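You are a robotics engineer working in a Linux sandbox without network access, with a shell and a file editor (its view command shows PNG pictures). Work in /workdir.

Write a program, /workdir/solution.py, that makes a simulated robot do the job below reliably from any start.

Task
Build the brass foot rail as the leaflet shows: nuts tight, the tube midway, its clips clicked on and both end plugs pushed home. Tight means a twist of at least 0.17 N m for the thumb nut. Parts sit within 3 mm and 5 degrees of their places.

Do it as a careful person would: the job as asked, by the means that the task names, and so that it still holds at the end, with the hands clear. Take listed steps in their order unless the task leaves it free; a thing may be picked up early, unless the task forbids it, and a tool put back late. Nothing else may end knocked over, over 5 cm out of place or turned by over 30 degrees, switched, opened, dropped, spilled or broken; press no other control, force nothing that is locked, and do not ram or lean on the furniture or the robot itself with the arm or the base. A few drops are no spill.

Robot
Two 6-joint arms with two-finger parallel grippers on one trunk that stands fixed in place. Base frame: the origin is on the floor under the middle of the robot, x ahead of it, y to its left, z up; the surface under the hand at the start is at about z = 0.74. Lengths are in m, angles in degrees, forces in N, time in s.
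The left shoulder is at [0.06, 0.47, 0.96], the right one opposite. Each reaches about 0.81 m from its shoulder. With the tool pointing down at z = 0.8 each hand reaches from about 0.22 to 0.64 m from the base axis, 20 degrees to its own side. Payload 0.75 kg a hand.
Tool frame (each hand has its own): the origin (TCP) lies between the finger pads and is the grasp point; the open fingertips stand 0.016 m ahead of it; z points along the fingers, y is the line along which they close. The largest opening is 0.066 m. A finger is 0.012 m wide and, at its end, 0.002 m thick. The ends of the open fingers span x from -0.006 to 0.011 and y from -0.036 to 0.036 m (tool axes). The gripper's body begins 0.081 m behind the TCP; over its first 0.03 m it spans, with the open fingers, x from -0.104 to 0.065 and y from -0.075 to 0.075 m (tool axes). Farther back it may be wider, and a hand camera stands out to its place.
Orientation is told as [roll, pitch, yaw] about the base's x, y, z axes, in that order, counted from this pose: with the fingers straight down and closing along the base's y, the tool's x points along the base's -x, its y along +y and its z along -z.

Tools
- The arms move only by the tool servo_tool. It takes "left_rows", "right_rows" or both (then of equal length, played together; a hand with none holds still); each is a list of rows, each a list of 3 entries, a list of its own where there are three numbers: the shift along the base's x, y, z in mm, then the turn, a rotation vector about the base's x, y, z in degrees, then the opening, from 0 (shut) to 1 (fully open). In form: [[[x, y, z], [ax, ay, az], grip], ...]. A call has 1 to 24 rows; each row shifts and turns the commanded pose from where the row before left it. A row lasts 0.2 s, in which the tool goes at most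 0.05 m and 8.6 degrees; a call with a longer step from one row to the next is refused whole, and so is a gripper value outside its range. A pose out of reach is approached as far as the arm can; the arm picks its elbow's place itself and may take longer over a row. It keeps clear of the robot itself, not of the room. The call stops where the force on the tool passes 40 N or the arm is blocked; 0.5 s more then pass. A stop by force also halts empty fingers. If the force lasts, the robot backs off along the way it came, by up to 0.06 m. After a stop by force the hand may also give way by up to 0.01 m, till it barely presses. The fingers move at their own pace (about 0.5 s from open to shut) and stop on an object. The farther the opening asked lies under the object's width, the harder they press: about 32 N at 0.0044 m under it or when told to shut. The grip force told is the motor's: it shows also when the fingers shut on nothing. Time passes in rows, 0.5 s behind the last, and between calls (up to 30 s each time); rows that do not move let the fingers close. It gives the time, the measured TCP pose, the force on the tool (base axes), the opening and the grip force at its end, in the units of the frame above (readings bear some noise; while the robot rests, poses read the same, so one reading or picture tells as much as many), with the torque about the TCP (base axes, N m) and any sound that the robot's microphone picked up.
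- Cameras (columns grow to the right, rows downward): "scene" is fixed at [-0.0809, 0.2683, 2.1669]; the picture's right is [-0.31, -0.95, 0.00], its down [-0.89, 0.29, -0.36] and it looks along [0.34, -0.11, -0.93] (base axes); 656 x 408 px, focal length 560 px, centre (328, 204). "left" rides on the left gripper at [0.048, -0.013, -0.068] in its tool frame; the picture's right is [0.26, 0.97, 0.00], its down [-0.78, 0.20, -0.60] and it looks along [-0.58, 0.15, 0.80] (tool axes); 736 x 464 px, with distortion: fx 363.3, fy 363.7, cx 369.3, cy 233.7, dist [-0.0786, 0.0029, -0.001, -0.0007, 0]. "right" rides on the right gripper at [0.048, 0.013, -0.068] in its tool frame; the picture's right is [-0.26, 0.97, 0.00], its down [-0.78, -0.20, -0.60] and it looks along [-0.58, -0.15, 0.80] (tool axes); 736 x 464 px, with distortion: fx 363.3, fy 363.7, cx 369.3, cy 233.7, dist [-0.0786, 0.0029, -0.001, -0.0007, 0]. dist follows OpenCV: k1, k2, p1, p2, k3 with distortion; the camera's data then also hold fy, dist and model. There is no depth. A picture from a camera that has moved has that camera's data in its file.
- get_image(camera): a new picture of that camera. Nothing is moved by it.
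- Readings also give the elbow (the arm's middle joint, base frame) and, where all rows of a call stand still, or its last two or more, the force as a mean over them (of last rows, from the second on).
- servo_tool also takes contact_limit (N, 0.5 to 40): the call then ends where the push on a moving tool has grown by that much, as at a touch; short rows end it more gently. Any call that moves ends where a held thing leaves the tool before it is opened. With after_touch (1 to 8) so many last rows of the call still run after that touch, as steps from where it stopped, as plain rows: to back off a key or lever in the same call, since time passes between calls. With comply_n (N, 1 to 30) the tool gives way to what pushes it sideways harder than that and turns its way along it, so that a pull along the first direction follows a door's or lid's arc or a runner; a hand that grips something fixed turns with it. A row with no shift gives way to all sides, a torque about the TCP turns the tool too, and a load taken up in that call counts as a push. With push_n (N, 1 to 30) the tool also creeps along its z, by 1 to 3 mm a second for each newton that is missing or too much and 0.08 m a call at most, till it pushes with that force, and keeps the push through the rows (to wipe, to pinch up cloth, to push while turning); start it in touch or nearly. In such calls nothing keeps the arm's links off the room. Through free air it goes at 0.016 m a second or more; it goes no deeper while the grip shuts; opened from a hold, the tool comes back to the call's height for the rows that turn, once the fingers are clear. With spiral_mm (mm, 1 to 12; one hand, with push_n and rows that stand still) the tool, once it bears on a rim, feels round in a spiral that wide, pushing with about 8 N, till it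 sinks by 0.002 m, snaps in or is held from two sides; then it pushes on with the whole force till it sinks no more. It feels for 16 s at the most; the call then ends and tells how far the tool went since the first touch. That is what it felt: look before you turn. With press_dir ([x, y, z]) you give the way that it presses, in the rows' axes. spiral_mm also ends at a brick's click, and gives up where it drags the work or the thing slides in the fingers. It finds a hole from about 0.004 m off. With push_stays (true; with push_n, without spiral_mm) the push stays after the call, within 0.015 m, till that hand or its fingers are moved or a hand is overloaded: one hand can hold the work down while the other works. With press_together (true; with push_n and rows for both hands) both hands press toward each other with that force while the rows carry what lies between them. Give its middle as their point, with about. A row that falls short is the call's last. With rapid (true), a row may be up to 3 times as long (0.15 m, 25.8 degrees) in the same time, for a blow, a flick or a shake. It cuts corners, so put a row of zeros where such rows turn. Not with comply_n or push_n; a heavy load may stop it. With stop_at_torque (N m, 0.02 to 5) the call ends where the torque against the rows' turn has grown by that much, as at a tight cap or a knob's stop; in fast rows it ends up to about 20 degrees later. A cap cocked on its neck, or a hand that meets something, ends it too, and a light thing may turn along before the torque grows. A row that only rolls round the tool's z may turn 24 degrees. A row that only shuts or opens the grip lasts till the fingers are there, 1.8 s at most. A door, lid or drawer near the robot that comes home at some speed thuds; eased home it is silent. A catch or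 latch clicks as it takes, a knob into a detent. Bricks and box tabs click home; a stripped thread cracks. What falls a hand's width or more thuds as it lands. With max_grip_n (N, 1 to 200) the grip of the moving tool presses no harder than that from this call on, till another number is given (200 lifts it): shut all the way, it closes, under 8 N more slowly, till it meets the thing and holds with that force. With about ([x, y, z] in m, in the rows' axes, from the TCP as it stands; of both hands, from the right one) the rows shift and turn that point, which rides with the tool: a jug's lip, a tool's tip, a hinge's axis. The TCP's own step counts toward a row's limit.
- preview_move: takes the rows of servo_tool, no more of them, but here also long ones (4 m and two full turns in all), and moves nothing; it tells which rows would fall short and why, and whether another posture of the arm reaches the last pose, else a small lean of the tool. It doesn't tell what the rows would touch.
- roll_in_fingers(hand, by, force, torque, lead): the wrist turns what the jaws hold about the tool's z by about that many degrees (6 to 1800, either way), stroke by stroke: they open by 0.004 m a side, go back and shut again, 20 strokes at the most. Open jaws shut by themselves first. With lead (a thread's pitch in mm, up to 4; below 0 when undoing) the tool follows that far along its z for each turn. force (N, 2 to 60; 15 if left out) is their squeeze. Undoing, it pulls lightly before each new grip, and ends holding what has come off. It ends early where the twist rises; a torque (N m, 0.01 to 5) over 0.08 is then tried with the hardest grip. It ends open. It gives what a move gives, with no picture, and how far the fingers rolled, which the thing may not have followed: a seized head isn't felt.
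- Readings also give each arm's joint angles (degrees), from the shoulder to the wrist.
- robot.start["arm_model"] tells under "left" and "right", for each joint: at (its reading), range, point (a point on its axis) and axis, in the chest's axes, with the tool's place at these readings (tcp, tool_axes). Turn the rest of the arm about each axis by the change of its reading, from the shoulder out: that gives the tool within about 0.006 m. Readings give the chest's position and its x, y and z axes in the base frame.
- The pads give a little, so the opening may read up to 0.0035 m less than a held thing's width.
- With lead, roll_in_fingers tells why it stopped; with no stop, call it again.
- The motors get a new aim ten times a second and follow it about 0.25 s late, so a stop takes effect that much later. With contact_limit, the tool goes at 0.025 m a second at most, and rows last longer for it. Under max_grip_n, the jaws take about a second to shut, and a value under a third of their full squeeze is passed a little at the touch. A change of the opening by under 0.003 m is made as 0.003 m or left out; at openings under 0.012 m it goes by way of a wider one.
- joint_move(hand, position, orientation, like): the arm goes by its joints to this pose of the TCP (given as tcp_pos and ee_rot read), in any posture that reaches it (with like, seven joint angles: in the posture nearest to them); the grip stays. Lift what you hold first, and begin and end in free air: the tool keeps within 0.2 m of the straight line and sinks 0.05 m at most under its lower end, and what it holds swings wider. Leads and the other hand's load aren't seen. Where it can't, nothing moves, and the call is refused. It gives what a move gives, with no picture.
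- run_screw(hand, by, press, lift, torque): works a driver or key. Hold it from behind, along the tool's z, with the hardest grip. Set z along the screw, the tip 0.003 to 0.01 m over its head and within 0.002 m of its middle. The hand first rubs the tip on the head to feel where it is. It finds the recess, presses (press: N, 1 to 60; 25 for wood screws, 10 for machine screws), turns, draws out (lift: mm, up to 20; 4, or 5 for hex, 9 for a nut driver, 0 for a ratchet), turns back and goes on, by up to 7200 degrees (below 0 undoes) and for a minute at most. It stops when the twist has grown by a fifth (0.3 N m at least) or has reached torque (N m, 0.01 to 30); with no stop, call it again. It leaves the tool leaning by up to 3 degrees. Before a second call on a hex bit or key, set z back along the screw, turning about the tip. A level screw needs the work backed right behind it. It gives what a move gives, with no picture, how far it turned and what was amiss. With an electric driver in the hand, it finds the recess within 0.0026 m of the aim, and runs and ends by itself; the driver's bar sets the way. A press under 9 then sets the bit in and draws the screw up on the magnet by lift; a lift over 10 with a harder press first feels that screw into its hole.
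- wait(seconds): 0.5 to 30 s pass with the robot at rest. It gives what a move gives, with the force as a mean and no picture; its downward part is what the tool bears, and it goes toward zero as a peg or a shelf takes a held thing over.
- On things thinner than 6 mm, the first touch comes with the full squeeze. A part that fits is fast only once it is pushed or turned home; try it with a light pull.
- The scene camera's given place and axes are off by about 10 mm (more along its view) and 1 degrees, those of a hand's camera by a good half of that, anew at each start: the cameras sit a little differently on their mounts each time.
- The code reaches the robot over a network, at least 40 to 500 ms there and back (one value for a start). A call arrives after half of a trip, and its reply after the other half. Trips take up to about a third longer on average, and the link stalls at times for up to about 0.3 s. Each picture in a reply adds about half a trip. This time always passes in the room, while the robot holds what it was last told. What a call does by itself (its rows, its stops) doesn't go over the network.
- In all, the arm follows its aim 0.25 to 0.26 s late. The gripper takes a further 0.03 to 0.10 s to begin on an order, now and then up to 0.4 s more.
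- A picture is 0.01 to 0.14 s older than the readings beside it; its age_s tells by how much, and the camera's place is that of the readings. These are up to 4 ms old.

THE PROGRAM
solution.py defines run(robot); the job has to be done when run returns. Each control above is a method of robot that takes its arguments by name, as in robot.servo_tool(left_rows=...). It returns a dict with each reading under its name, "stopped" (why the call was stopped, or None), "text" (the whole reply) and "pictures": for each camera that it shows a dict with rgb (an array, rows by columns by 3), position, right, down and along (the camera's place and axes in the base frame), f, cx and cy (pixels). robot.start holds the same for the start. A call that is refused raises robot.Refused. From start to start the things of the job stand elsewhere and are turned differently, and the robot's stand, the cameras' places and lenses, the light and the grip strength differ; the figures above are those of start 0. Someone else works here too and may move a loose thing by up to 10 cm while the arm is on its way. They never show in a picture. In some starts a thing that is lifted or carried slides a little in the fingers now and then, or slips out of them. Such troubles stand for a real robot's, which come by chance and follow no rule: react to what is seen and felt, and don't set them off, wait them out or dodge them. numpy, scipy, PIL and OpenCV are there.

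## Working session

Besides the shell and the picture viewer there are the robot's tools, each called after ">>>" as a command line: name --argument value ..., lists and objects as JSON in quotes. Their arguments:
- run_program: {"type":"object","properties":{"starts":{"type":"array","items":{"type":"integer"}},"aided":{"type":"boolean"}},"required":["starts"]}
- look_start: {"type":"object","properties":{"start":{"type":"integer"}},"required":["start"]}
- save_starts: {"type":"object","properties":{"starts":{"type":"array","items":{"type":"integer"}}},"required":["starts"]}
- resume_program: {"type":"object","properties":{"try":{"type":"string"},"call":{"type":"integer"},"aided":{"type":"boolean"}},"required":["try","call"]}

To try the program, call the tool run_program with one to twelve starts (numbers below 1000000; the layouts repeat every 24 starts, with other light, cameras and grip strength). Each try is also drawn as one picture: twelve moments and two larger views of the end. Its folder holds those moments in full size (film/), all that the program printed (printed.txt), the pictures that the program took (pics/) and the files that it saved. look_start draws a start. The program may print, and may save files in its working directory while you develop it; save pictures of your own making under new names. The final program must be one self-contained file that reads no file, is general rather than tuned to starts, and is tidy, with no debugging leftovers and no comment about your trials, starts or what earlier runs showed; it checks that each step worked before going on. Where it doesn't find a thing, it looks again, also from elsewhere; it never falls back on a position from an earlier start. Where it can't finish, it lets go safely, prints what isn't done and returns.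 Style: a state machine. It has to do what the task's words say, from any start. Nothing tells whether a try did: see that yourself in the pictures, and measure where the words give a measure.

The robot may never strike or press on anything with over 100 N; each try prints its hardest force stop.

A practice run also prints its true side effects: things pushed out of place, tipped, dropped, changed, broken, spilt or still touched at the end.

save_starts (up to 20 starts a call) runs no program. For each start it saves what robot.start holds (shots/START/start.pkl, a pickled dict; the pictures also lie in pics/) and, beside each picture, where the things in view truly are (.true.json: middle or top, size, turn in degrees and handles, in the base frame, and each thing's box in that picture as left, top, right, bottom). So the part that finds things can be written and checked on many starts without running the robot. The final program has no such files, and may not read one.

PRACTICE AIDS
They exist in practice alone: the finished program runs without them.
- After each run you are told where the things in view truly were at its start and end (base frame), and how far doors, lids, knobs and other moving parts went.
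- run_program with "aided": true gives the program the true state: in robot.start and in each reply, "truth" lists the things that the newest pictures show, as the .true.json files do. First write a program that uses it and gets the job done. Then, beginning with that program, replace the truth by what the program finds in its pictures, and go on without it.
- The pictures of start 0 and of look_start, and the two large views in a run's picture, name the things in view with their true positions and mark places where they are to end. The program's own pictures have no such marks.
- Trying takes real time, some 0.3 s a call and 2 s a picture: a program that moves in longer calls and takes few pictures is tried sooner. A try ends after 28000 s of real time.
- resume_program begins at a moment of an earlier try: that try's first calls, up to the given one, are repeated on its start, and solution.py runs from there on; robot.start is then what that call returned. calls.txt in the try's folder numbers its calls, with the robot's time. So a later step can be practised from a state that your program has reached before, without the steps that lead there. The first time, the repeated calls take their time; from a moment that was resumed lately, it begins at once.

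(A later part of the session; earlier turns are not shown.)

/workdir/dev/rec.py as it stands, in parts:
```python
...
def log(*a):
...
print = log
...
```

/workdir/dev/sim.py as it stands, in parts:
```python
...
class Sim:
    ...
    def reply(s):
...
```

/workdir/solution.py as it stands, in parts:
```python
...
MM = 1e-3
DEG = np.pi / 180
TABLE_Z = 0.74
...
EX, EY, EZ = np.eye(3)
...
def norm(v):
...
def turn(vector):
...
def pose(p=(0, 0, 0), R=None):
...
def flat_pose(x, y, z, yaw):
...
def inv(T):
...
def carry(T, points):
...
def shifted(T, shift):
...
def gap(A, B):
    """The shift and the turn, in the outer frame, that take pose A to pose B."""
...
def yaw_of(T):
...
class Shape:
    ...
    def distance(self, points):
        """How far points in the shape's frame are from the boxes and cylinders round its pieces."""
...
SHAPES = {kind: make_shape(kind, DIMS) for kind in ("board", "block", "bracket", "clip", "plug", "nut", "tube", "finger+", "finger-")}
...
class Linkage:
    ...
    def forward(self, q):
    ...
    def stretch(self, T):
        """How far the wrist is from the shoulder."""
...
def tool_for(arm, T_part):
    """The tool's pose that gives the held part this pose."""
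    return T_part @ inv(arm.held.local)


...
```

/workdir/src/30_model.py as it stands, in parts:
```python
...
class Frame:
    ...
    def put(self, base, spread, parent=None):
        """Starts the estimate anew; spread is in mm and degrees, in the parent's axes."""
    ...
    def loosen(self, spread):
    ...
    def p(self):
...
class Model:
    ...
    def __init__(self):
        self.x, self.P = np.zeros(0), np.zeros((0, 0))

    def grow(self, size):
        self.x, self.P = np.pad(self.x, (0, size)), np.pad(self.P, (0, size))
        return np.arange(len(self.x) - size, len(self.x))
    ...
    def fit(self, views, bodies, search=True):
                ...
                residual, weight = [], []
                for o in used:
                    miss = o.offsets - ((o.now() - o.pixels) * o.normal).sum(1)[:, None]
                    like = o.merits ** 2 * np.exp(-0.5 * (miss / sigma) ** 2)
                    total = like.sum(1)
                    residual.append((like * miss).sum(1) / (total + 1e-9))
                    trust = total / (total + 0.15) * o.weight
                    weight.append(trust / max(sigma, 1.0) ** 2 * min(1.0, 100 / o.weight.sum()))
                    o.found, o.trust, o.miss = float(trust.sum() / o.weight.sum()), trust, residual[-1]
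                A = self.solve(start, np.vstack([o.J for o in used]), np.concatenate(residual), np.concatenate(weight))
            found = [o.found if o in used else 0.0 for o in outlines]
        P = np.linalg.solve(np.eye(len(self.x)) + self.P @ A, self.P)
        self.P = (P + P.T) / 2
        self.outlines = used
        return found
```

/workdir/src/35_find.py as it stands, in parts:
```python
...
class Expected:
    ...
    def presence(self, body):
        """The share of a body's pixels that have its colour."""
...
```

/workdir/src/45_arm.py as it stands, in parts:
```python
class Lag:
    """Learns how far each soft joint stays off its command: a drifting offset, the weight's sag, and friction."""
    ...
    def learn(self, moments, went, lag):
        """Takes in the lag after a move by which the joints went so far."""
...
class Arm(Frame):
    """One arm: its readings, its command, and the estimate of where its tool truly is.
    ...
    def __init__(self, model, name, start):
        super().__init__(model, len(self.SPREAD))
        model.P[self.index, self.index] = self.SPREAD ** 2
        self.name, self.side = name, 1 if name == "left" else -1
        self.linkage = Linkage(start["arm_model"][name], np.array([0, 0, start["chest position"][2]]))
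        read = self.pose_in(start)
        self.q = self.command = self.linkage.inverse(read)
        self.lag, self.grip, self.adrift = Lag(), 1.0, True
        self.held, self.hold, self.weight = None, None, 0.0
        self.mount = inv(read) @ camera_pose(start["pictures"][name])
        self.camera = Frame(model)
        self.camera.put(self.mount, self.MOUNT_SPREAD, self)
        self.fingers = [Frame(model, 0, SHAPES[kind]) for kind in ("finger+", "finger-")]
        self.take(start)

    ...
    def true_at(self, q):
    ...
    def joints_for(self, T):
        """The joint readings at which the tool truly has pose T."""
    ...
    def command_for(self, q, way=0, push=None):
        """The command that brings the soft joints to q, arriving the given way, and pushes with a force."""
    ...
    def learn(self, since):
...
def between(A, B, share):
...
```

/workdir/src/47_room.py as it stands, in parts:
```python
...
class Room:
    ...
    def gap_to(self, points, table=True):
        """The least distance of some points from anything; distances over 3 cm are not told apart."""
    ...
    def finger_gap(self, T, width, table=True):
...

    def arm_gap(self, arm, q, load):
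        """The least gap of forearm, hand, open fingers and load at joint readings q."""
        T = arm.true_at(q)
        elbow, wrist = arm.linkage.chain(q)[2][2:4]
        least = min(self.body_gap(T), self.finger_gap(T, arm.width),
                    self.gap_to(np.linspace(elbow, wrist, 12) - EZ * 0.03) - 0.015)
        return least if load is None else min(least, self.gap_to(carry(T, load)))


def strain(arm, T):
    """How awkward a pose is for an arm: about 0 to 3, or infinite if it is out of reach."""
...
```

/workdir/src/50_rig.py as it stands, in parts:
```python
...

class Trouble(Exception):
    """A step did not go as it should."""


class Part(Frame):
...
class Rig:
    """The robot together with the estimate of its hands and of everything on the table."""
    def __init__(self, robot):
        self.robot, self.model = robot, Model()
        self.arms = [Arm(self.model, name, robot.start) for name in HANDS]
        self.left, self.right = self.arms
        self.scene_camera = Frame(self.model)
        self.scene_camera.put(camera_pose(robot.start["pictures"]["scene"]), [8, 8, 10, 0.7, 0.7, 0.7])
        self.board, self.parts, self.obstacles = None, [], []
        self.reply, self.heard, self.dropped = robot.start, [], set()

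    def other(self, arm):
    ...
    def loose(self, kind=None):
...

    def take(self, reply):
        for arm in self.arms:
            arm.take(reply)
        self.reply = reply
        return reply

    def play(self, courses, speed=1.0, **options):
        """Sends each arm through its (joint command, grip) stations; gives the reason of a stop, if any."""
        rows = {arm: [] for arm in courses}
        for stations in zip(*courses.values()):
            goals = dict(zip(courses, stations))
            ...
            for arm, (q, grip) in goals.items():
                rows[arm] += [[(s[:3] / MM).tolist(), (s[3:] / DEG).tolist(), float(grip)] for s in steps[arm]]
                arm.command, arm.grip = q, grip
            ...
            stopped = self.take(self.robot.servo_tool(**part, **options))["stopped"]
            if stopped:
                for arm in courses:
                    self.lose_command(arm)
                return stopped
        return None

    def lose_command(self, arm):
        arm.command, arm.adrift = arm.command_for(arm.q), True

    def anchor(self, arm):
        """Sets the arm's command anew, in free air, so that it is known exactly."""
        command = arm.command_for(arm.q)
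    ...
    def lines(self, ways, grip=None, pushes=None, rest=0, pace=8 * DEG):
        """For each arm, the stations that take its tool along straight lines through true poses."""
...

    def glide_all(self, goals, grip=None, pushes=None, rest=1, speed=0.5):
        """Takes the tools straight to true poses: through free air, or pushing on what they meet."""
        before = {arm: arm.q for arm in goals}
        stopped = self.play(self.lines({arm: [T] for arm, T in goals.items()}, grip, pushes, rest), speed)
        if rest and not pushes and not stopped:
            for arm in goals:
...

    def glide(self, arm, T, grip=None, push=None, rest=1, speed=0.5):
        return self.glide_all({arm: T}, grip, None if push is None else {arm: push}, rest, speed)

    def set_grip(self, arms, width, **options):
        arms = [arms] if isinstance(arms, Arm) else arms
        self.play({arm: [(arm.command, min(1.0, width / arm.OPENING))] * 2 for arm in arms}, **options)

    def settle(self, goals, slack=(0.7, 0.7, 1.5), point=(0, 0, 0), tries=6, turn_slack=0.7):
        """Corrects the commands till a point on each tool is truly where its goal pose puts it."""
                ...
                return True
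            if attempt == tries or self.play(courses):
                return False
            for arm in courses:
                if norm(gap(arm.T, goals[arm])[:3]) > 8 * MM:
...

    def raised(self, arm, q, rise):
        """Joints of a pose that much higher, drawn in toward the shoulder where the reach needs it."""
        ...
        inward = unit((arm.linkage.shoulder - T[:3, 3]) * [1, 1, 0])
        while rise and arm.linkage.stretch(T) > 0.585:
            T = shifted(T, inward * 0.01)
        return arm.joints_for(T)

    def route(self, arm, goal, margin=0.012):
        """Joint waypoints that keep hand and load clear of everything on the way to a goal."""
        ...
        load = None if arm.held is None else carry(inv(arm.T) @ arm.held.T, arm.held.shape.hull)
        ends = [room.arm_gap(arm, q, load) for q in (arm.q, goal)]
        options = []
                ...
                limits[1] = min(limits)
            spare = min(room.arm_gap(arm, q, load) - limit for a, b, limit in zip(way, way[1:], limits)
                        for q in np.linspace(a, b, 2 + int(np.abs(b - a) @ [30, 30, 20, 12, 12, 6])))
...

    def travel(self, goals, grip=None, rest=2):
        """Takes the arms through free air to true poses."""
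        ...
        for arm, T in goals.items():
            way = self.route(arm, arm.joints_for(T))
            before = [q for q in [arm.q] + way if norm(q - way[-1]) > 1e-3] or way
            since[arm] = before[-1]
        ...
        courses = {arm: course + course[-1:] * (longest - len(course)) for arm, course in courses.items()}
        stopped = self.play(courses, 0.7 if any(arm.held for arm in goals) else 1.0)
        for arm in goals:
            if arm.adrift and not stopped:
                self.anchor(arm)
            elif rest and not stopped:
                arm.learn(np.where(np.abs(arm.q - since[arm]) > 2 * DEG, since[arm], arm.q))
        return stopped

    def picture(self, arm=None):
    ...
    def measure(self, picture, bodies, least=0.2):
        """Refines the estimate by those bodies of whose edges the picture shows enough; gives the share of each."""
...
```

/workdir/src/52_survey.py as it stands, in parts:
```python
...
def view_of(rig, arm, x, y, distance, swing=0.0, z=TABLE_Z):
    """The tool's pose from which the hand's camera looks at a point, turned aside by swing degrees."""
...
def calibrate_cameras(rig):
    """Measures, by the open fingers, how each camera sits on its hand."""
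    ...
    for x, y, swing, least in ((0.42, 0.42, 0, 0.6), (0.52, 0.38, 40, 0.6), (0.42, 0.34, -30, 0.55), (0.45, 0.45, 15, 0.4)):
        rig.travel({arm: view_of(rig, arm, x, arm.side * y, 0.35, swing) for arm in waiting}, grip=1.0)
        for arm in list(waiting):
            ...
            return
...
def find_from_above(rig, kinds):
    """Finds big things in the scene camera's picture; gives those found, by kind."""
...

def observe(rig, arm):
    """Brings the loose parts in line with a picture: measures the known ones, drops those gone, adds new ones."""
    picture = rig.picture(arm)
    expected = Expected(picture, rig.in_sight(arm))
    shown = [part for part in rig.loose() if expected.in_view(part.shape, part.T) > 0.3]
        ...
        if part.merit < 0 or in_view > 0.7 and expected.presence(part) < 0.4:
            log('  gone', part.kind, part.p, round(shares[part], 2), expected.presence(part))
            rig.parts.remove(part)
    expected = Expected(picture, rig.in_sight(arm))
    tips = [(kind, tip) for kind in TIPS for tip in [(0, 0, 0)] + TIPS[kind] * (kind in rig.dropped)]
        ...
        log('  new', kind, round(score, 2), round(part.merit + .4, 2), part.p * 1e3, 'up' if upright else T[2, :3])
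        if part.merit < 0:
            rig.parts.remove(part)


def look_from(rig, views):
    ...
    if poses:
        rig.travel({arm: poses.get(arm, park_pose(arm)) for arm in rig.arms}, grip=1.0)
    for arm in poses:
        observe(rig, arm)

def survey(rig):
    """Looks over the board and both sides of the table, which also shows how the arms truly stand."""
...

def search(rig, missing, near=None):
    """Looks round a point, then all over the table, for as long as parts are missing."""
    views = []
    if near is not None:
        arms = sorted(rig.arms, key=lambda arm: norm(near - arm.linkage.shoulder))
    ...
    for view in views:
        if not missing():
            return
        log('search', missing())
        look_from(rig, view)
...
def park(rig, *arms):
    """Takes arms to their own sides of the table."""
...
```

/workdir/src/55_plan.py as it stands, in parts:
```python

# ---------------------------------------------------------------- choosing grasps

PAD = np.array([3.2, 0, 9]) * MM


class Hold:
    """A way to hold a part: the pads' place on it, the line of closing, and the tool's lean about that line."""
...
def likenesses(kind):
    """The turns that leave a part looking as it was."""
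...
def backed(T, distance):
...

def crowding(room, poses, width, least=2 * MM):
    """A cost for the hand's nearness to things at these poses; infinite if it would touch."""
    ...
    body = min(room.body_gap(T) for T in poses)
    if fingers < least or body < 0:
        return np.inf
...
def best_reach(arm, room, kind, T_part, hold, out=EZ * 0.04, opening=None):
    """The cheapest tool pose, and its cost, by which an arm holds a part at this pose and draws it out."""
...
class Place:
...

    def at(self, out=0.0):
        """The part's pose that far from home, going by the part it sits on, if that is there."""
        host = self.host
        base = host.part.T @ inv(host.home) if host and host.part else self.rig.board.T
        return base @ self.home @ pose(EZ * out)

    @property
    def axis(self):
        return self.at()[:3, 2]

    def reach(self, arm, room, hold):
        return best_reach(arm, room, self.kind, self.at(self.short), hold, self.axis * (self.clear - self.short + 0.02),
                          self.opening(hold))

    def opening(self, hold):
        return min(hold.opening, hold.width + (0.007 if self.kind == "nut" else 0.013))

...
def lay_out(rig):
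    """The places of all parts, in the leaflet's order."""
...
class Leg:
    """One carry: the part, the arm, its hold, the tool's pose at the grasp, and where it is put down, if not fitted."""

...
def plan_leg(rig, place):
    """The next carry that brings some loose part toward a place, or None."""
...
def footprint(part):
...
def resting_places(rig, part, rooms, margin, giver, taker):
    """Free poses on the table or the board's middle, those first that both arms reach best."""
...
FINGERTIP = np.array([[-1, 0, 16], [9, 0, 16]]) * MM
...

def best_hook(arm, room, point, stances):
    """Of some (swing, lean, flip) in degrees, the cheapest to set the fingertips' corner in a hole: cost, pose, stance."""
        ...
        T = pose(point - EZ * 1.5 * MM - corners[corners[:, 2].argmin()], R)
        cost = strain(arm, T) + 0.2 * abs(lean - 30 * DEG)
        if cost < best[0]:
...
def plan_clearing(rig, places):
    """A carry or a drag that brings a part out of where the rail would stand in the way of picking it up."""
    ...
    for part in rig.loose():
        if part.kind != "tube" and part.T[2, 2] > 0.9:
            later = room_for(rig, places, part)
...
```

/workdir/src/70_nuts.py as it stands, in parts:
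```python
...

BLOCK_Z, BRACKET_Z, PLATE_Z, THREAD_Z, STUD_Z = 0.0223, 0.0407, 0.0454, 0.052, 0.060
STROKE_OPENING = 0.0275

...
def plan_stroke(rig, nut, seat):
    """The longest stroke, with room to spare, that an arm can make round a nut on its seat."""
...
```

```bash
cd /workdir && python3 - <<'EOF'
def sub(f,*pairs):
    s=open(f).read()
    for a,b in pairs:
        assert s.count(a)==1,(f,a,s.count(a)); s=s.replace(a,b)
    open(f,'w').write(s)
sub('src/30_model.py',
('''        self.x, self.P = np.zeros(0), np.zeros((0, 0))

    def grow(self, size):
''','''        self.x, self.P, self.spare = np.zeros(0), np.zeros((0, 0)), []

    def grow(self, size):
        if size == 6 and self.spare:
            return self.spare.pop()
'''),
('        self.outlines = used\n',''),
("o.found, o.trust, o.miss = float(trust.sum() / o.weight.sum()), trust, residual[-1]","o.found = float(trust.sum() / o.weight.sum())"))
sub('src/47_room.py',
('def arm_gap(self, arm, q, load):','def arm_gap(self, arm, q, width, load):'),
('self.finger_gap(T, arm.width),','self.finger_gap(T, width), self.finger_gap(T, arm.width),'),
('forearm, hand, open fingers and load at','forearm, hand, fingers (as they are and at a new width) and load at'))
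sub('src/50_rig.py',
('''        self.reply, self.heard, self.dropped = robot.start, [], set()
''','''        self.reply, self.heard, self.dropped, self.last_seen = robot.start, [], set(), None
'''),
('''    def take(self, reply):
        for arm in self.arms:
            arm.take(reply)
        self.reply = reply
        return reply

    def play(self, courses, speed=1.0, **options):
        """Sends each arm through its (joint command, grip) stations; gives the reason of a stop, if any."""
''','''    def fitted_near(self, point, distance=0.11):
        return [self.board] + [part for part in self.parts if isinstance(part.parent, Part)
                               and part.shape.distance(carry(inv(part.T), [point]))[0] < distance]

    def forget(self, part):
        self.parts.remove(part)
        self.model.spare.append(part.index)

    def take(self, reply):
        for arm in self.arms:
            arm.take(reply)
        self.reply = reply
        if reply.get("heard"):
            self.heard.append(str(reply["heard"]))
            log('HEARD', reply["heard"])
        return reply

    def check_loads(self):
        for arm in self.arms:
            part = arm.held
            if part is not None and arm.width < arm.hold.width - 0.008:
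                arm.held, arm.weight, self.last_seen = None, 0.0, part.p
                self.dropped.add(part.kind)
                if self.other(arm).held is not part:
                    self.forget(part)
                raise Trouble(f"the {part.kind} slipped out of the fingers")

    def play(self, courses, speed=1.0, may_stop=False, **options):
        """Sends each arm through its (joint command, grip) stations; gives the reason of a stop where one may come."""
'''),
('''            if stopped:
                for arm in courses:
                    self.lose_command(arm)
                return stopped
        return None

    def lose_command(self, arm):
        arm.command, arm.adrift = arm.command_for(arm.q), True
''','''            if stopped:
                log('  STOP', stopped)
                for arm in courses:
                    arm.command, arm.adrift = arm.command_for(arm.q), True
            self.check_loads()
            if stopped and not may_stop:
                raise Trouble(f"the arm was stopped ({stopped})")
            if stopped:
                return stopped
        return None
'''),
('''    def glide_all(self, goals, grip=None, pushes=None, rest=1, speed=0.5):''','''    def glide_all(self, goals, grip=None, pushes=None, rest=1, speed=0.5, **options):'''),
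('''grip, pushes, rest), speed)
        if rest and not pushes and not stopped:''','''grip, pushes, rest), speed, **options)
        if rest and not pushes and not stopped:'''),
('''    def glide(self, arm, T, grip=None, push=None, rest=1, speed=0.5):
        return self.glide_all({arm: T}, grip, None if push is None else {arm: push}, rest, speed)''',
'''    def glide(self, arm, T, grip=None, push=None, rest=1, speed=0.5, **options):
        return self.glide_all({arm: T}, grip, None if push is None else {arm: push}, rest, speed, **options)'''),
('''    def set_grip(self, arms, width, **options):
        arms = [arms] if isinstance(arms, Arm) else arms
        self.play({arm: [(arm.command, min(1.0, width / arm.OPENING))] * 2 for arm in arms}, **options)''',
'''    def set_grip(self, width, *arms):
        self.play({arm: [(arm.command, width)] * 2 for arm in arms})'''),
("(s[3:] / DEG).tolist(), float(grip)]","(s[3:] / DEG).tolist(), min(float(grip) / arm.OPENING, 1.0)]"),
('''    def settle(self, goals, slack=(0.7, 0.7, 1.5), point=(0, 0, 0), tries=6, turn_slack=0.7):''',
 '''    def settle(self, goals, slack=(0.7, 0.7, 1.5), point=PAD, tries=6, turn_slack=0.7):'''),
('''            if attempt == tries or self.play(courses):
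                return False
''','''            if attempt == tries:
                return False
            self.play(courses)
'''),
('def route(self, arm, goal, margin=0.012):','def route(self, arm, goal, width, margin=0.012):'),
('ends = [room.arm_gap(arm, q, load) for q in','ends = [room.arm_gap(arm, q, width, load) for q in'),
('spare = min(room.arm_gap(arm, q, load) - limit','spare = min(room.arm_gap(arm, q, width, load) - limit'),
('''            way = self.route(arm, arm.joints_for(T))
''','''            if arm.adrift:
                self.anchor(arm)
            way = self.route(arm, arm.joints_for(T), arm.width if grip is None else grip)
'''),
('''        stopped = self.play(courses, 0.7 if any(arm.held for arm in goals) else 1.0)
        for arm in goals:
            if arm.adrift and not stopped:
                self.anchor(arm)
            elif rest and not stopped:
                arm.learn(np.where(np.abs(arm.q - since[arm]) > 2 * DEG, since[arm], arm.q))
        return stopped
''','''        self.play(courses, 0.7 if any(arm.held for arm in goals) else 1.0)
        for arm in goals if rest else ():
            arm.learn(np.where(np.abs(arm.q - since[arm]) > 2 * DEG, since[arm], arm.q))
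'''),
('''class Trouble(Exception):''','''PAD = np.array([3.2, 0, 9]) * MM


class Trouble(Exception):'''))
sub('src/45_arm.py',("self.lag, self.grip, self.adrift = Lag(), 1.0, True","self.lag, self.grip, self.adrift = Lag(), self.OPENING, True"))
sub('src/55_plan.py',('PAD = np.array([3.2, 0, 9]) * MM\n\n\n',''),
("cost = strain(arm, T) + 0.2 * abs(lean - 30 * DEG)","cost = strain(arm, T) + 0.3 * strain(arm, backed(T, 0.055)) + 0.2 * abs(lean - 30 * DEG)"),
('''if part.kind != "tube" and part.T[2, 2] > 0.9:''','''if part.kind != "tube":'''))
sub('src/52_survey.py',
("for arm in waiting}, grip=1.0)","for arm in waiting}, Arm.OPENING)"),
("for arm in rig.arms}, grip=1.0)\n    for arm in poses:\n        observe(rig, arm)","for arm in rig.arms}, Arm.OPENING)\n    for arm in poses:\n        observe(rig, rig.picture(arm))"),
('''def observe(rig, arm):
    """Brings the loose parts in line with a picture: measures the known ones, drops those gone, adds new ones."""
    picture = rig.picture(arm)
''','''def observe(rig, picture):
    """Measures the loose parts in a hand's picture, forgets those gone and adds new ones; gives the known ones' shares."""
    arm = picture.camera.parent
'''),
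('''expected.presence(part))
            rig.parts.remove(part)''','''expected.presence(part))
            shares[part] = 0.0
            rig.forget(part)'''),
('''        if part.merit < 0:
            rig.parts.remove(part)
''','''        if part.merit < 0:
            rig.forget(part)
    return shares
'''),
('''def search(rig, missing, near=None):
    """Looks round a point, then all over the table, for as long as parts are missing."""
    views = []
''','''def missing(rig):
    return [kind for kind, count in KIT.items() if sum(part.kind == kind for part in rig.parts) < count]


def search(rig):
    """Looks round where a part was last seen, then all over the table, for as long as small parts are missing."""
    views, near = [], rig.last_seen
'''),
('''        if not missing():
            return
        log('search', missing())''','''        if set(missing(rig)) <= {"tube"}:
            return
        log('search', missing(rig))'''))
EOF
cat > src/60_carry.py <<'EOF'


# ---------------------------------------------------------------- picking up, putting down and fitting

def approach(rig, arm, part, T, opening):
    """Brings the hand before a loose part and looks again; gives the motion by which the part lies otherwise than thought."""
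    before = part.T
    park(rig, rig.other(arm))
    rig.travel({arm: backed(T, 0.055)}, opening)
    rig.last_seen = part.p
    part.loosen([4, 4, 0, 0, 0, 0 if part.kind in ROUND else 5])
    share = observe(rig, rig.picture(arm)).get(part, 0)
    log('  approach', part.kind, arm.name, round(share, 2), gap(before, part.T) / U)
    if share < 0.3:
        if part in rig.parts:
            rig.forget(part)
        raise Trouble(f"the {part.kind} is not where it was")
    motion = part.T @ inv(before)
    if strain(arm, motion @ T) + crowding(rig.room(part), [motion @ T], opening, -0.5 * MM, -4 * MM) == np.inf:
        raise Trouble(f"the hand has no room at the {part.kind}")
    return motion


def grasp(rig, leg):
    arm, hold, part = leg.arm, leg.hold, leg.part
    T = approach(rig, arm, part, leg.grasp, hold.opening) @ leg.grasp
    rig.glide(arm, backed(T, 0.022))
    rig.settle({arm: backed(T, 0.022)}, (1.5, 1.5, 2.5), tries=3)
    rig.glide(arm, shifted(T, EZ * 0.5 * MM))
    rig.settle({arm: shifted(T, EZ * 0.5 * MM)}, (1, 1, 1), tries=4)
    log('  at', gap(T, arm.T) / U)
    rig.set_grip(0, arm)
    log('  width', arm.width, gap(T, arm.T) / U)
    if abs(arm.width + 0.0015 - hold.width) > 0.005:
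        rig.set_grip(hold.opening, arm)
        part.loosen([5, 5, 0, 0, 0, 0 if part.kind in ROUND else 8])
        raise Trouble(f"the fingers missed the {part.kind}")
    local = inv(T) @ part.T
    local[[0, 2], 3] = (inv(arm.T) @ part.T)[[0, 2], 3]
    part.put(local, [1.2, 0.5, 1.2, 1.5, 2.5, 1.0], arm)
    arm.held, arm.hold, arm.weight = part, hold, WEIGHT[part.kind]
    rig.glide(arm, arm.true_at(rig.raised(arm, arm.q, 0.045, max(0.585, arm.linkage.stretch(arm.T)))), rest=2)
    check_hold(rig, arm)


def check_hold(rig, arm, references=()):
    """Measures how the part sits in the fingers, and how the hand stands to some fitted things; gives the picture."""
    part, picture = arm.held, rig.picture(arm)
    for spread in ([1.5, 0.2, 1.5, 0.7, 3, 0.7], [7, 0.5, 7, 2, 15, 2]):
        part.loosen(spread)
        before = part.local
        shares = rig.measure(picture, [part, *references], 0.25)
        log('  hold', [(p.kind, round(s, 2)) for p, s in shares.items()], gap(before, part.local) / U, 'width', arm.width)
        if shares[part] > 0.3:
            arm.hold.tool = inv(part.local)
            return picture
    raise Trouble(f"the {part.kind} can't be made out in the fingers")


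def tool_for(arm, T_part):
    """The tool's pose that gives the held part this pose."""
    return T_part @ inv(arm.held.local)


def turn_frame(arm, T_part, T_tool):
    """Takes that likeness of the held part for its frame which has pose T_part when the tool is at T_tool."""
    part = arm.held
    if T_tool is None:
        raise Trouble(f"the {part.kind} is not held so that it can be set in place")
    part.base = part.base @ min(likenesses(part.kind), key=lambda like: norm(gap(T_tool @ part.local @ like, T_part)[3:]))
    arm.hold.tool = inv(part.local)


def release(rig, arm, opening, T_part, spread, parent=None):
    """Opens the fingers and draws the hand back from the part, which is taken to lie at T_part."""
    part, arm.held, arm.weight = arm.held, None, 0.0
    part.put(T_part if parent is None else inv(parent.T) @ T_part, spread, parent)
    rig.last_seen = part.p
    rig.set_grip(opening, arm)
    rig.glide(arm, backed(arm.T, 0.055), rest=2)


def put_down(rig, arm, rest):
    part = arm.held
    turn_frame(arm, rest, best_reach(arm, rig.room(), part.kind, rest, arm.hold)[1])
    rig.travel({arm: shifted(tool_for(arm, rest), EZ * 0.03)})
    observe(rig, check_hold(rig, arm))
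    if rig.room().gap_to(carry(rest, footprint(part)), table=False) < 2 * MM:
        raise Trouble(f"the spot for the {part.kind} is not free")
    rig.glide(arm, shifted(tool_for(arm, rest), EZ * 0.008))
    arm.weight = 0.0
    rig.glide(arm, tool_for(arm, rest), push=-1.5 * EZ, speed=0.15)
    log('  put down', gap(rest, part.T) / U)
    part.merit = 0.3
    release(rig, arm, arm.hold.opening, flat_pose(*part.p[:2], rest[2, 3], yaw_of(part.T)),
            [3, 3, 0.1, 0.05, 0.05, 0 if part.kind in ROUND else 3])


def put_aside(rig, arm):
    """Sets a held part down on a free spot."""
    part, room = arm.held, rig.room()
    for rest in resting_places(rig, part, [room], 0.02, arm, arm):
        if best_reach(arm, room, part.kind, rest, arm.hold)[0] < 6:
            return put_down(rig, arm, rest)
    raise Trouble(f"there is no spot for the {part.kind}")


def draw_nearer(rig, drag):
    arm, part = drag.arm, drag.part
    hole = carry(part.T, drag.hole)
    shift = carry(approach(rig, arm, part, drag.poses[0], 0), hole) - hole
    poses = [shifted(T, shift) for T in drag.poses]
    rig.glide(arm, shifted(poses[0], EZ * 0.006))
    rig.settle({arm: shifted(poses[0], EZ * 0.006)}, (0.8, 0.8, 1.5), FINGERTIP.mean(0))
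    rig.glide(arm, poses[0], push=-2 * EZ, speed=0.15)
    log('  hooked', gap(poses[0], arm.T) / U)
    rig.play(rig.lines({arm: poses[1:]}, pushes={arm: -2.5 * EZ}, rest=1), 0.12)
    log('  drawn', gap(poses[-1], arm.T) / U)
    part.put(shifted(drag.end, shift), [8, 8, 0.1, 0.05, 0.05, 0 if part.kind in ROUND else 10])
    rig.last_seen = part.p
    rig.dropped.add(part.kind)
    rig.glide(arm, shifted(arm.T, EZ * 0.012), rest=0)
    rig.glide(arm, backed(arm.T, 0.06), rest=2)
    observe(rig, rig.picture(arm))


def line_up(rig, arm, place, out):
    """Holds the part that far before its place, and looks at both."""
    T = tool_for(arm, place.at(out))
    if strain(arm, T) == np.inf:
        raise Trouble(f"the {place.kind} has turned too far in the fingers")
    (rig.glide(arm, T, rest=2) if norm(arm.p - T[:3, 3]) < 0.025 else rig.travel({arm: T}))
    if place.kind == "plug":
        place.host.part.loosen([1.5, 0, 0, 0, 0, 0])
    check_hold(rig, arm, rig.fitted_near(place.at()[:3, 3]))


def fit(rig, arm, place):
    """Threads the held part onto its studs or into its seat and lets it go there."""
    part = arm.held
    turn_frame(arm, place.at(), place.reach(arm, rig.room(), arm.hold)[1])
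    line_up(rig, arm, place, place.clear + 0.024)
    entered = max(place.clear - 0.008, place.short)
    slack = 0.6 + 0.9 * np.abs(place.axis)
    for x, y in ((0, 0), (0, 0), (0, 1), (0, -1), (1, 0), (-1, 0), (1, 1), (-1, -1), (1, -1), (-1, 1)):
        line_up(rig, arm, place, place.clear + 0.007)

        def tool_at(out):
            return tool_for(arm, place.at(out) @ pose((x * 1.1 * MM, y * 1.1 * MM, 0)))

        ok = rig.settle({arm: tool_at(place.clear + 0.003)}, slack, part.local[:3, 3])
        log('  settled', ok, gap(place.at(), part.T) / U)
        rig.glide(arm, tool_at(entered), push=0 * EZ, speed=0.15, rest=2)
        log('  entered', gap(place.at(), part.T) / U)
        check_hold(rig, arm, rig.fitted_near(place.at()[:3, 3]))
        miss, angle = place.miss(part)
        log('  miss', miss / MM, angle / DEG, 'want', entered / MM)
        if miss[2] < (entered + place.clear) / 2 and norm(miss[:2]) < 3 * MM and angle < 5 * DEG:
            break
    else:
        rig.glide(arm, shifted(arm.T, place.axis * 0.03))
        raise Trouble(f"the {place.kind} does not go into its place")
    if place.kind != "plug":
        arm.weight = 0.0
    if entered > place.short:
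        rig.glide(arm, tool_at(place.short), push=-place.axis * (place.kind != "plug"), speed=0.2, rest=2)
        log('  home', gap(place.at(), part.T) / U)
    place.part = part
    release(rig, arm, place.opening(arm.hold), place.at(place.short), [0.6, 0.6, 0.6, 0.3, 0.3, 0.3], place.base)
    check_place(rig, rig.picture(arm), place, place.short + 2.5 * MM)


def check_place(rig, picture, place, most):
    """Measures a fitted part; one that is not within `most` of home counts as loose again. Gives how far out it is."""
    part = place.part
    part.loosen(np.r_[0.3 + 2.5 * np.abs(place.home[:3, 2]), [0.3] * 3])
    shares = rig.measure(picture, rig.fitted_near(part.p), 0.25)
    miss, angle = place.miss(part)
    log('  check', place.kind, [(p.kind, round(s, 2)) for p, s in shares.items()], miss / MM, angle / DEG)
    if shares[part] > 0.25 and miss[2] < most and norm(miss[:2]) < 3 * MM and angle < 5 * DEG:
        return miss[2]
    place.part, place.finished, rig.last_seen = None, False, part.p
    rig.dropped.add(place.kind)
    part.put(part.T, [3, 3, 4, 4, 4, 4])
    if rig.measure(picture, [part], 0.3)[part] < 0.3:
        rig.forget(part)
    raise Trouble(f"the {place.kind} is not in its place")
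EOF
python3 - <<'EOF'
def sub(f,*pairs):
    s=open(f).read()
    for a,b in pairs:
        assert s.count(a)==1,(f,a,s.count(a)); s=s.replace(a,b)
    open(f,'w').write(s)
sub('/workdir/src/50_rig.py',("def raised(self, arm, q, rise):","def raised(self, arm, q, rise, stretch=0.585):"),("arm.linkage.stretch(T) > 0.585:\n            T = shifted(T, inward * 0.01)","arm.linkage.stretch(T) > stretch:\n            T = shifted(T, inward * 0.002)"))
sub('/workdir/src/55_plan.py',("def crowding(room, poses, width, least=2 * MM):","def crowding(room, poses, width, least=2 * MM, least_body=0.0):"),("if fingers < least or body < 0:","if fingers < least or body < least_body:"),
('''    def at(self, out=0.0):
        """The part's pose that far from home, going by the part it sits on, if that is there."""
        host = self.host
        base = host.part.T @ inv(host.home) if host and host.part else self.rig.board.T
        return base @ self.home @ pose(EZ * out)
''','''    @property
    def base(self):
        """What the part sits on, if that is there; else the board."""
        return self.host.part if self.host and self.host.part else self.rig.board

    def at(self, out=0.0):
        """The part's pose that far from home."""
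        base = self.base.T if self.base is self.rig.board else self.base.T @ inv(self.host.home)
        return base @ self.home @ pose(EZ * out)
'''))
sub('/workdir/src/70_nuts.py',("BLOCK_Z, BRACKET_Z, PLATE_Z, THREAD_Z, STUD_Z = 0.0223, 0.0407, 0.0454, 0.052, 0.060\n",""),("\n# -------","\n\n# -------"))
EOF
cat >> src/70_nuts.py <<'EOF'


def turn_nut(rig, arm, poses, limit, fast):
    """Grips the nut and turns it through the poses till the twist reaches a limit, and lets go; gives the angle and whether it stopped."""
    rig.settle({arm: poses[0]}, (1.2, 1.2, 1.2), tries=3)
    start = arm.T
    course = [(arm.command, 0)] + rig.lines({arm: poses[1:]}, 0, {arm: -EZ}, rest=1, pace=17 * DEG)[arm]
    options = {"stop_at_torque": limit} if limit else {}
    stopped = rig.play({arm: course}, 1.0 if fast else 0.25, True, rapid=fast, **options)
    angle, width = norm(gap(start, arm.T)[3:]), arm.width
    log('    stroke', round(angle / DEG), 'of', round(norm(gap(poses[0], poses[-1])[3:]) / DEG), 'from', gap(poses[0], start) / U, 'w', width,
        'lag', (arm.command - arm.q)[3:] / DEG, 'M', arm.torque, 'end', (carry(arm.T, PAD) - carry(poses[0], PAD)) / MM)
    if not 0.016 < width < 0.026:
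        rig.set_grip(STROKE_OPENING, arm)
        raise Trouble("the fingers missed the nut")
    return angle, bool(stopped)


def turn_back(rig, arm, poses):
    """Opens the fingers a little and goes back to the first of the poses."""
    now = int(np.argmin([norm(gap(T, arm.T)[3:]) for T in poses]))
    opening = [(arm.command_for(arm.joints_for(poses[now])), STROKE_OPENING)] * 2
    back = rig.lines({arm: poses[max(now - 1, 0)::-1]}, STROKE_OPENING, rest=1, pace=17 * DEG)[arm]
    rig.play({arm: opening + back}, rapid=True)


def tighten(rig, place):
    """Runs a nut down its stud by strokes, with a look every few turns, and pulls it tight."""
    stroke = plan_stroke(rig, place.part, place.at())
    arm, limit, turned, firm = stroke.arm, 0.2, 0.0, 0
    log('stroke', arm.name, stroke.hold.lean, round(stroke.first / DEG), round(stroke.last / DEG), round(stroke.cost, 1))
    park(rig, rig.other(arm))
    while turned < 14 * 2 * np.pi and limit < 0.7:
        rig.travel({arm: backed(stroke.poses(place.at(), 1)[0], 0.045)}, STROKE_OPENING)
        height = check_place(rig, rig.picture(arm), place, place.short + 2.5 * MM)
        log('  height', round(height / MM, 1), 'turns', round(turned / 2 / np.pi, 2), 'firm', firm, 'limit', limit, truth_near(rig, 'nut', place.part.p))
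        if firm and height > 1.5 * MM:
            firm, limit = 0, limit + 0.05
        if firm >= 3:
            return
        poses = stroke.poses(place.at(max(height, 0) / 3), 16 * DEG)
        rig.glide(arm, backed(poses[0], 0.015))
        rig.glide(arm, poses[0])
        since, stopped = turned, False
        while not stopped and turned - since < 2.5 * 2 * np.pi:
            poses = stroke.poses(place.at(max(height - (turned - since) / (2 * np.pi) * MM, 0) / 3), 16 * DEG)
            angle, stopped = turn_nut(rig, arm, poses, limit + 0.08 * bool(firm), not firm)
            turned += angle
            firm = 0 if not stopped else firm + 1 if angle < 40 * DEG else 1
            if stopped:
                rig.set_grip(STROKE_OPENING, arm)
            else:
                turn_back(rig, arm, poses)
        rig.glide(arm, backed(arm.T, 0.03), rest=0)
    raise Trouble("the nut does not come tight")
EOF
cat > src/80_tube.py <<'EOF'


# ---------------------------------------------------------------- the tube, its clips and its plugs

def tube_holds(rig, tube, seat):
    """For each arm, the best hold near its end of the tube, both where it lies and on its seat."""
    room, holds = rig.room(tube), {}
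    for arm in rig.arms:
        best = np.inf, None
        for x, roll, lean in itertools.product((188, 200, 172), range(0, 51, 10), (0, 10, 20, 30, 40)):
            hold = Hold((arm.side * x, 0, 0), -arm.side * EY, 38, -lean, (roll / 45) ** 2 + abs(x - 188) / 15, -4)
            hold.tool = pose(EZ * TUBE_RADIUS, turn(-EX * roll * DEG)) @ hold.tool
            poses = [T @ hold.tool for T in (tube.T, seat)]
            cost = hold.cost + sum(strain(arm, T) + strain(arm, shifted(T, EZ * 0.035)) + 0.3 * strain(arm, backed(T, 0.055)) for T in poses)
            if cost < best[0]:
                cost += crowding(room, poses + [backed(T, 0.025) for T in poses], hold.opening)
                best = min(best, (cost, hold), key=lambda option: option[0])
        if best[1] is None:
            raise Trouble("a hand can't get at the tube")
        holds[arm] = best[1]
        log('  tube hold', arm.name, round(best[0], 1), best[1].lean, best[1].tool[:3, 3] / MM, best[1].tool[:3, 2])
    return holds


def grasp_tube(rig, tube, seat):
    if tube.T[:3, 0] @ seat[:3, 0] < 0:
        tube.base = tube.base @ pose(R=turn(EZ * np.pi))
    holds = tube_holds(rig, tube, seat)

    def poses(back):
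        return {arm: backed(tube.T @ hold.tool, back) for arm, hold in holds.items()}

    rig.travel(poses(0.055), Arm.OPENING - 0.008)
    tube.loosen([3, 3, 0.5, 0, 0, 0.5])
    before = tube.T
    shares = [observe(rig, rig.picture(arm)).get(tube, 0) for arm in rig.arms]
    log('  tube seen', shares, gap(before, tube.T) / U)
    if min(shares) < 0.25:
        if tube in rig.parts:
            rig.forget(tube)
        raise Trouble("the tube is not where it was")
    if norm(gap(before, tube.T)[:3]) > 0.01:
        raise Trouble("the tube lies otherwise than thought")
    rig.glide_all(poses(0.03))
    rig.settle(poses(0.03), (1.5, 1.5, 2.5), tries=3)
    rig.glide_all(poses(0))
    rig.settle(poses(0), (1, 1, 1.2), tries=3)
    rig.set_grip(0, *rig.arms)
    log('  width', [arm.width for arm in rig.arms], [gap(T, arm.T) / U for arm, T in poses(0).items()])
    if any(abs(arm.width + 0.0015 - 2 * TUBE_RADIUS) > 0.005 for arm in rig.arms):
        rig.set_grip(holds[rig.left].opening, *rig.arms)
        raise Trouble("the fingers missed the tube")
    for arm, hold in holds.items():
        hold.tool = inv(tube.T) @ arm.T
        arm.held, arm.hold, arm.weight = tube, hold, WEIGHT["tube"] / 2


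def move_tube(rig, way, push=None, speed=0.4):
    """Carries the tube in both hands through some poses."""
    tube, pushes = rig.left.held, None if push is None else dict.fromkeys(rig.arms, push)
    way = [between(A, B, share) for A, B in zip([tube.T] + way, way)
           for share in np.linspace(0, 1, 2 + int(norm(gap(A, B)[3:]) / 0.1))[1:]]
    try:
        rig.play(rig.lines({arm: [T @ arm.hold.tool for T in way] for arm in rig.arms}, pushes=pushes, rest=2), speed)
    finally:
        if tube in rig.parts:
            misses = [arm.p - (way[-1] @ arm.hold.tool)[:3, 3] for arm in rig.arms]
            tube.put(shifted(way[-1], np.mean(misses, 0)), [2, 2, 2, 0.3, 0.3, 0.3])


def lay_tube(rig, place):
    tube = rig.loose("tube")[0]
    grasp_tube(rig, tube, place.at())
    over = place.at(0.036)
    move_tube(rig, [shifted(tube.T, EZ * (over[2, 3] - tube.p[2])), over])
    for out in (0.024, 0.01):
        tube.loosen([2, 3, 2, 0.3, 0, 0.3])
        shares = [rig.measure(rig.picture(arm), [tube] + rig.fitted_near(arm.p)) for arm in rig.arms]
        log('  tube over', [[(p.kind, round(s, 2)) for p, s in share.items()] for share in shares], gap(place.at(), tube.T) / U)
        for arm in rig.arms:
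            arm.hold.tool = inv(tube.T) @ arm.T
        move_tube(rig, [place.at(out)])
        if norm(place.miss(tube)[0][:2]) < 2.5 * MM:
            break
    for arm in rig.arms:
        arm.weight = 0.0
    move_tube(rig, [place.at()], -EZ, 0.2)
    log('  tube down', gap(place.at(), tube.T) / U)
    place.part, rig.left.held, rig.right.held = tube, None, None
    tube.put(place.home, [2, 0.5, 0.5, 0, 0.1, 0.1], rig.board)
    rig.set_grip(rig.left.hold.opening, *rig.arms)
    rig.glide_all({arm: backed(arm.T, 0.055) for arm in rig.arms}, rest=2)
    check_tube(rig, place)


def check_tube(rig, place):
    """Measures the tube in its saddles by both cameras; gives how far it lies off midway."""
    tube = place.part
    tube.loosen([4, 0.3, 0.5, 0, 0.1, 0.1])
    shares = [rig.measure(rig.picture(arm), rig.fitted_near(arm.p, 0.15))[tube] for arm in rig.arms]
    miss, angle = place.miss(tube)
    log('  check tube', shares, miss / MM, angle / DEG, truth_near(rig, 'tube', tube.p))
    if max(shares) < 0.25 or norm(miss[1:]) > 3 * MM or abs(miss[0]) > 0.03:
        place.part, place.finished = None, False
        rig.forget(tube)
        raise Trouble("the tube is not in its saddles")
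    return miss[0]


def snap_clip(rig, place):
    """Presses a clip down by the shut fingertips till it clicks."""
    clip, room = place.part, rig.room(place.part)
    stances = list(itertools.product(range(-30, 31, 10), range(9, 50, 3), (0, 180)))
    hooks = {arm: best_hook(arm, room, carry(place.at(MM), EZ * CLIP_TOP), stances, 0) for arm in rig.arms}
    arm = min(hooks, key=lambda arm: hooks[arm][0])
    if hooks[arm][1] is None:
        raise Trouble("no hand can press the clip")
    relation = inv(place.at()) @ hooks[arm][1]
    park(rig, rig.other(arm))
    rig.travel({arm: backed(hooks[arm][1], 0.05)}, 0)
    out = check_place(rig, rig.picture(arm), place, place.short + 2.5 * MM)
    T, rig.heard = place.at() @ relation, []
    rig.glide(arm, shifted(T, EZ * (out + 0.005)))
    rig.settle({arm: shifted(T, EZ * (out + 0.005))}, (1, 1, 2), FINGERTIP.mean(0), tries=4)
    for force in (2, 8, 12, 16, 20, 24, 28):
        stopped = rig.glide(arm, T, push=-EZ * force, speed=0.25, rest=2, may_stop=True)
        log('  press', hooks[arm][2], force, gap(T, arm.T) / U, arm.force, 'offset', norm(gap(arm.linkage.forward(arm.command), arm.linkage.forward(arm.q))[:3]))
        if stopped or rig.heard or norm(gap(T, arm.T)[:3]) > 0.012:
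            break
    rig.glide(arm, shifted(T, EZ * 0.01), push=0 * EZ)
    rig.glide(arm, backed(arm.T, 0.045), push=0 * EZ)
    rig.anchor(arm)
    check_place(rig, rig.picture(arm), place, place.short + 2.5 * MM)
    if not any("snap" in sound or "click" in sound for sound in rig.heard):
        raise Trouble("the clip did not click")


def plug_pushers(rig, plugs):
    """For each arm, its plug's place and the pose, in that place's frame, of the shut fingertips on the plug's cap."""
    room, pushers = rig.room(plugs[0].base, *[place.part for place in plugs]), {}
    for arm, place in zip((rig.right, rig.left), plugs):
        holds = [Hold((0, 0, PLUG_HEIGHT / MM), EY, 0, lean, abs(lean) / 20, 8.3) for lean in (0, 8, -8, 16, -16, 24, -24)]
        options = [(best_reach(arm, room, "plug", place.at(), hold, place.axis * 0.02, MM), hold.cost) for hold in holds]
        (_, T), _ = min(options, key=lambda option: option[0][0] + option[1])
        if T is None:
            raise Trouble("a hand can't get at its end plug")
        pushers[arm] = place, inv(place.at()) @ T
    return pushers


def press_plugs(rig, tube_place, plugs):
    """Presses both plugs home against each other, then slides the tube midway between the fingertips."""
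    pushers = plug_pushers(rig, plugs)

    def poses(out=0.0):
        return {arm: place.at(out) @ relation for arm, (place, relation) in pushers.items()}

    def pushes(force):
        return {arm: -place.axis * force for arm, (place, _) in pushers.items()}

    def off_midway():
        return np.mean([arm.p - T[:3, 3] for arm, T in poses().items()], 0) @ along + tube_place.miss(tube_place.part)[0][0]

    along = rig.board.T[:3, 0]
    rig.travel(poses(0.045), 0)
    tube_place.part.loosen([2, 0, 0, 0, 0, 0])
    out = max([check_place(rig, rig.picture(arm), place, SPIGOT) for arm, (place, _) in pushers.items()])
    rig.glide_all(poses(max(out, 0) + 0.005))
    rig.settle(poses(max(out, 0) + 0.005), (1, 2, 1), FINGERTIP.mean(0), tries=4)
    goals = {arm: shifted(T, -along * tube_place.miss(tube_place.part)[0][0]) for arm, T in poses().items()}
    for force in (3, 8, 13, 18, 24):
        commands = {arm: arm.command_for(arm.q, 0, push) for arm, push in pushes(force).items()}
        if max(norm(gap(arm.linkage.forward(q), arm.linkage.forward(arm.q))[:3]) for arm, q in commands.items()) > 0.05:
            break
        stopped = rig.glide_all(goals, pushes=pushes(force), speed=0.25, rest=2, may_stop=True)
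        log('  press', force, [gap(T, arm.T)[:3] / MM for arm, T in goals.items()], [arm.force for arm in goals])
        if stopped or max(norm(np.cross(arm.p - T[:3, 3], along)) for arm, T in goals.items()) > 0.01:
            break
    extra = 0.0
    for _ in range(7):
        rig.glide_all({arm: shifted(T, along * extra) for arm, T in goals.items()}, pushes=pushes(4), speed=0.2, rest=2)
        log('  shift', extra / MM, off_midway() / MM)
        if abs(off_midway()) < 0.6 * MM:
            break
        extra = np.clip(extra - off_midway(), -0.02, 0.02)
    tube_place.part.base = shifted(tube_place.part.base, EX * (off_midway() - tube_place.miss(tube_place.part)[0][0]))
    rig.glide_all(poses(0.03), pushes=pushes(0), speed=0.3)
    for arm, (place, _) in pushers.items():
        place.part.put(inv(place.base.T) @ place.at(), [1, 0.3, 0.3, 0.3, 0.3, 0.3], place.base)
        arm.adrift = True


def view_ends(rig, place):
    """Points both cameras down at the tube's ends."""
    ends = {arm: carry(place.at(), (arm.side * (TUBE_HALF - 0.03), 0, TUBE_RADIUS)) for arm in rig.arms}
    views = {arm: view_of(rig, arm, x, y, 0.19, 0, z) for arm, (x, y, z) in ends.items()}
    rig.travel({arm: view_of(rig, arm, *ends[arm][:2], 0.3) if T is None else T for arm, T in views.items()}, Arm.OPENING)
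EOF
cat > src/90_job.py <<'EOF'


# ---------------------------------------------------------------- the job

class Job:
    """The state machine: each state is a method that gives the name of the next one."""

    def __init__(self, robot):
        self.rig, self.places, self.place = Rig(robot), [], None
        self.clearings, self.setbacks = 0, 0

    def places_of(self, kind):
        return [place for place in self.places if place.kind == kind]

    def find_board(self):
        rig = self.rig
        calibrate_cameras(rig)
        for _ in range(3):
            found = find_from_above(rig, [kind for kind in ("board", "tube", "leaflet")
                                          if not any(body.kind == kind for body in rig.parts + rig.obstacles)])
            if rig.board is not None and "tube" not in missing(rig) and rig.obstacles:
                break
            park(rig, *rig.arms)
        if rig.board is None:
            raise Trouble("the board can't be seen")
        survey(rig)
        for tube in rig.loose("tube"):
            rig.obstacles.append(Part(rig.model, "tube rests"))
            rig.obstacles[-1].put(flat_pose(*tube.p[:2], TABLE_Z, yaw_of(tube.T)), [0] * 6)
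        self.places = lay_out(rig)
        return "find_parts"

    def find_parts(self):
        search(self.rig)
        return "clear"

    def clear(self):
        move = plan_clearing(self.rig, self.places) if self.clearings < 16 else None
        if move is None:
            return "choose"
        self.clearings += 1
        log('clearing', type(move).__name__, move.part.kind, move.part.p, move.arm.name, round(move.cost, 1))
        if isinstance(move, Drag):
            draw_nearer(self.rig, move)
            return "find_parts"
        grasp(self.rig, move)
        put_down(self.rig, move.arm, move.rest)
        return "clear"

    def choose(self):
        for place in self.places:
            self.place = place
            if place.part is None:
                return "lay" if place.kind == "tube" else "fetch"
            if not place.finished and place.kind in ("nut", "clip"):
                return "fasten"
        return "leave" if all(place.finished for place in self.places_of("plug")) else "press"

    def fetch(self):
        rig, place = self.rig, self.place
        leg = plan_leg(rig, place)
        if leg is None:
            raise Trouble(f"no {place.kind} can be picked up")
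        log('leg', place.kind, leg.part.p, leg.arm.name, leg.hold.lean, round(leg.hold.width * 1e3), round(leg.cost, 1), None if leg.rest is None else leg.rest[:3, 3])
        grasp(rig, leg)
        if leg.rest is None:
            return "insert"
        put_down(rig, leg.arm, leg.rest)
        return "fetch"

    def insert(self):
        fit(self.rig, next(arm for arm in self.rig.arms if arm.held), self.place)
        self.place.finished = self.place.kind in ("block", "bracket")
        return "choose"

    def fasten(self):
        (tighten if self.place.kind == "nut" else snap_clip)(self.rig, self.place)
        self.place.finished = True
        return "choose"

    def lay(self):
        rig = self.rig
        if not rig.loose("tube"):
            park(rig, *rig.arms)
            if not find_from_above(rig, ["tube"]):
                raise Trouble("the tube can't be seen")
        lay_tube(rig, self.place)
        return "choose"

    def press(self):
        press_plugs(self.rig, self.places_of("tube")[0], self.places_of("plug"))
        return "inspect"

    def inspect(self):
        rig, tube, plugs = self.rig, self.places_of("tube")[0], self.places_of("plug")
        view_ends(rig, tube)
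        off = check_tube(rig, tube)
        seams = [check_place(rig, rig.picture(arm), place, SPIGOT) for arm, place in zip((rig.right, rig.left), plugs)]
        tube.finished = abs(off) < 1.5 * MM
        for place in plugs:
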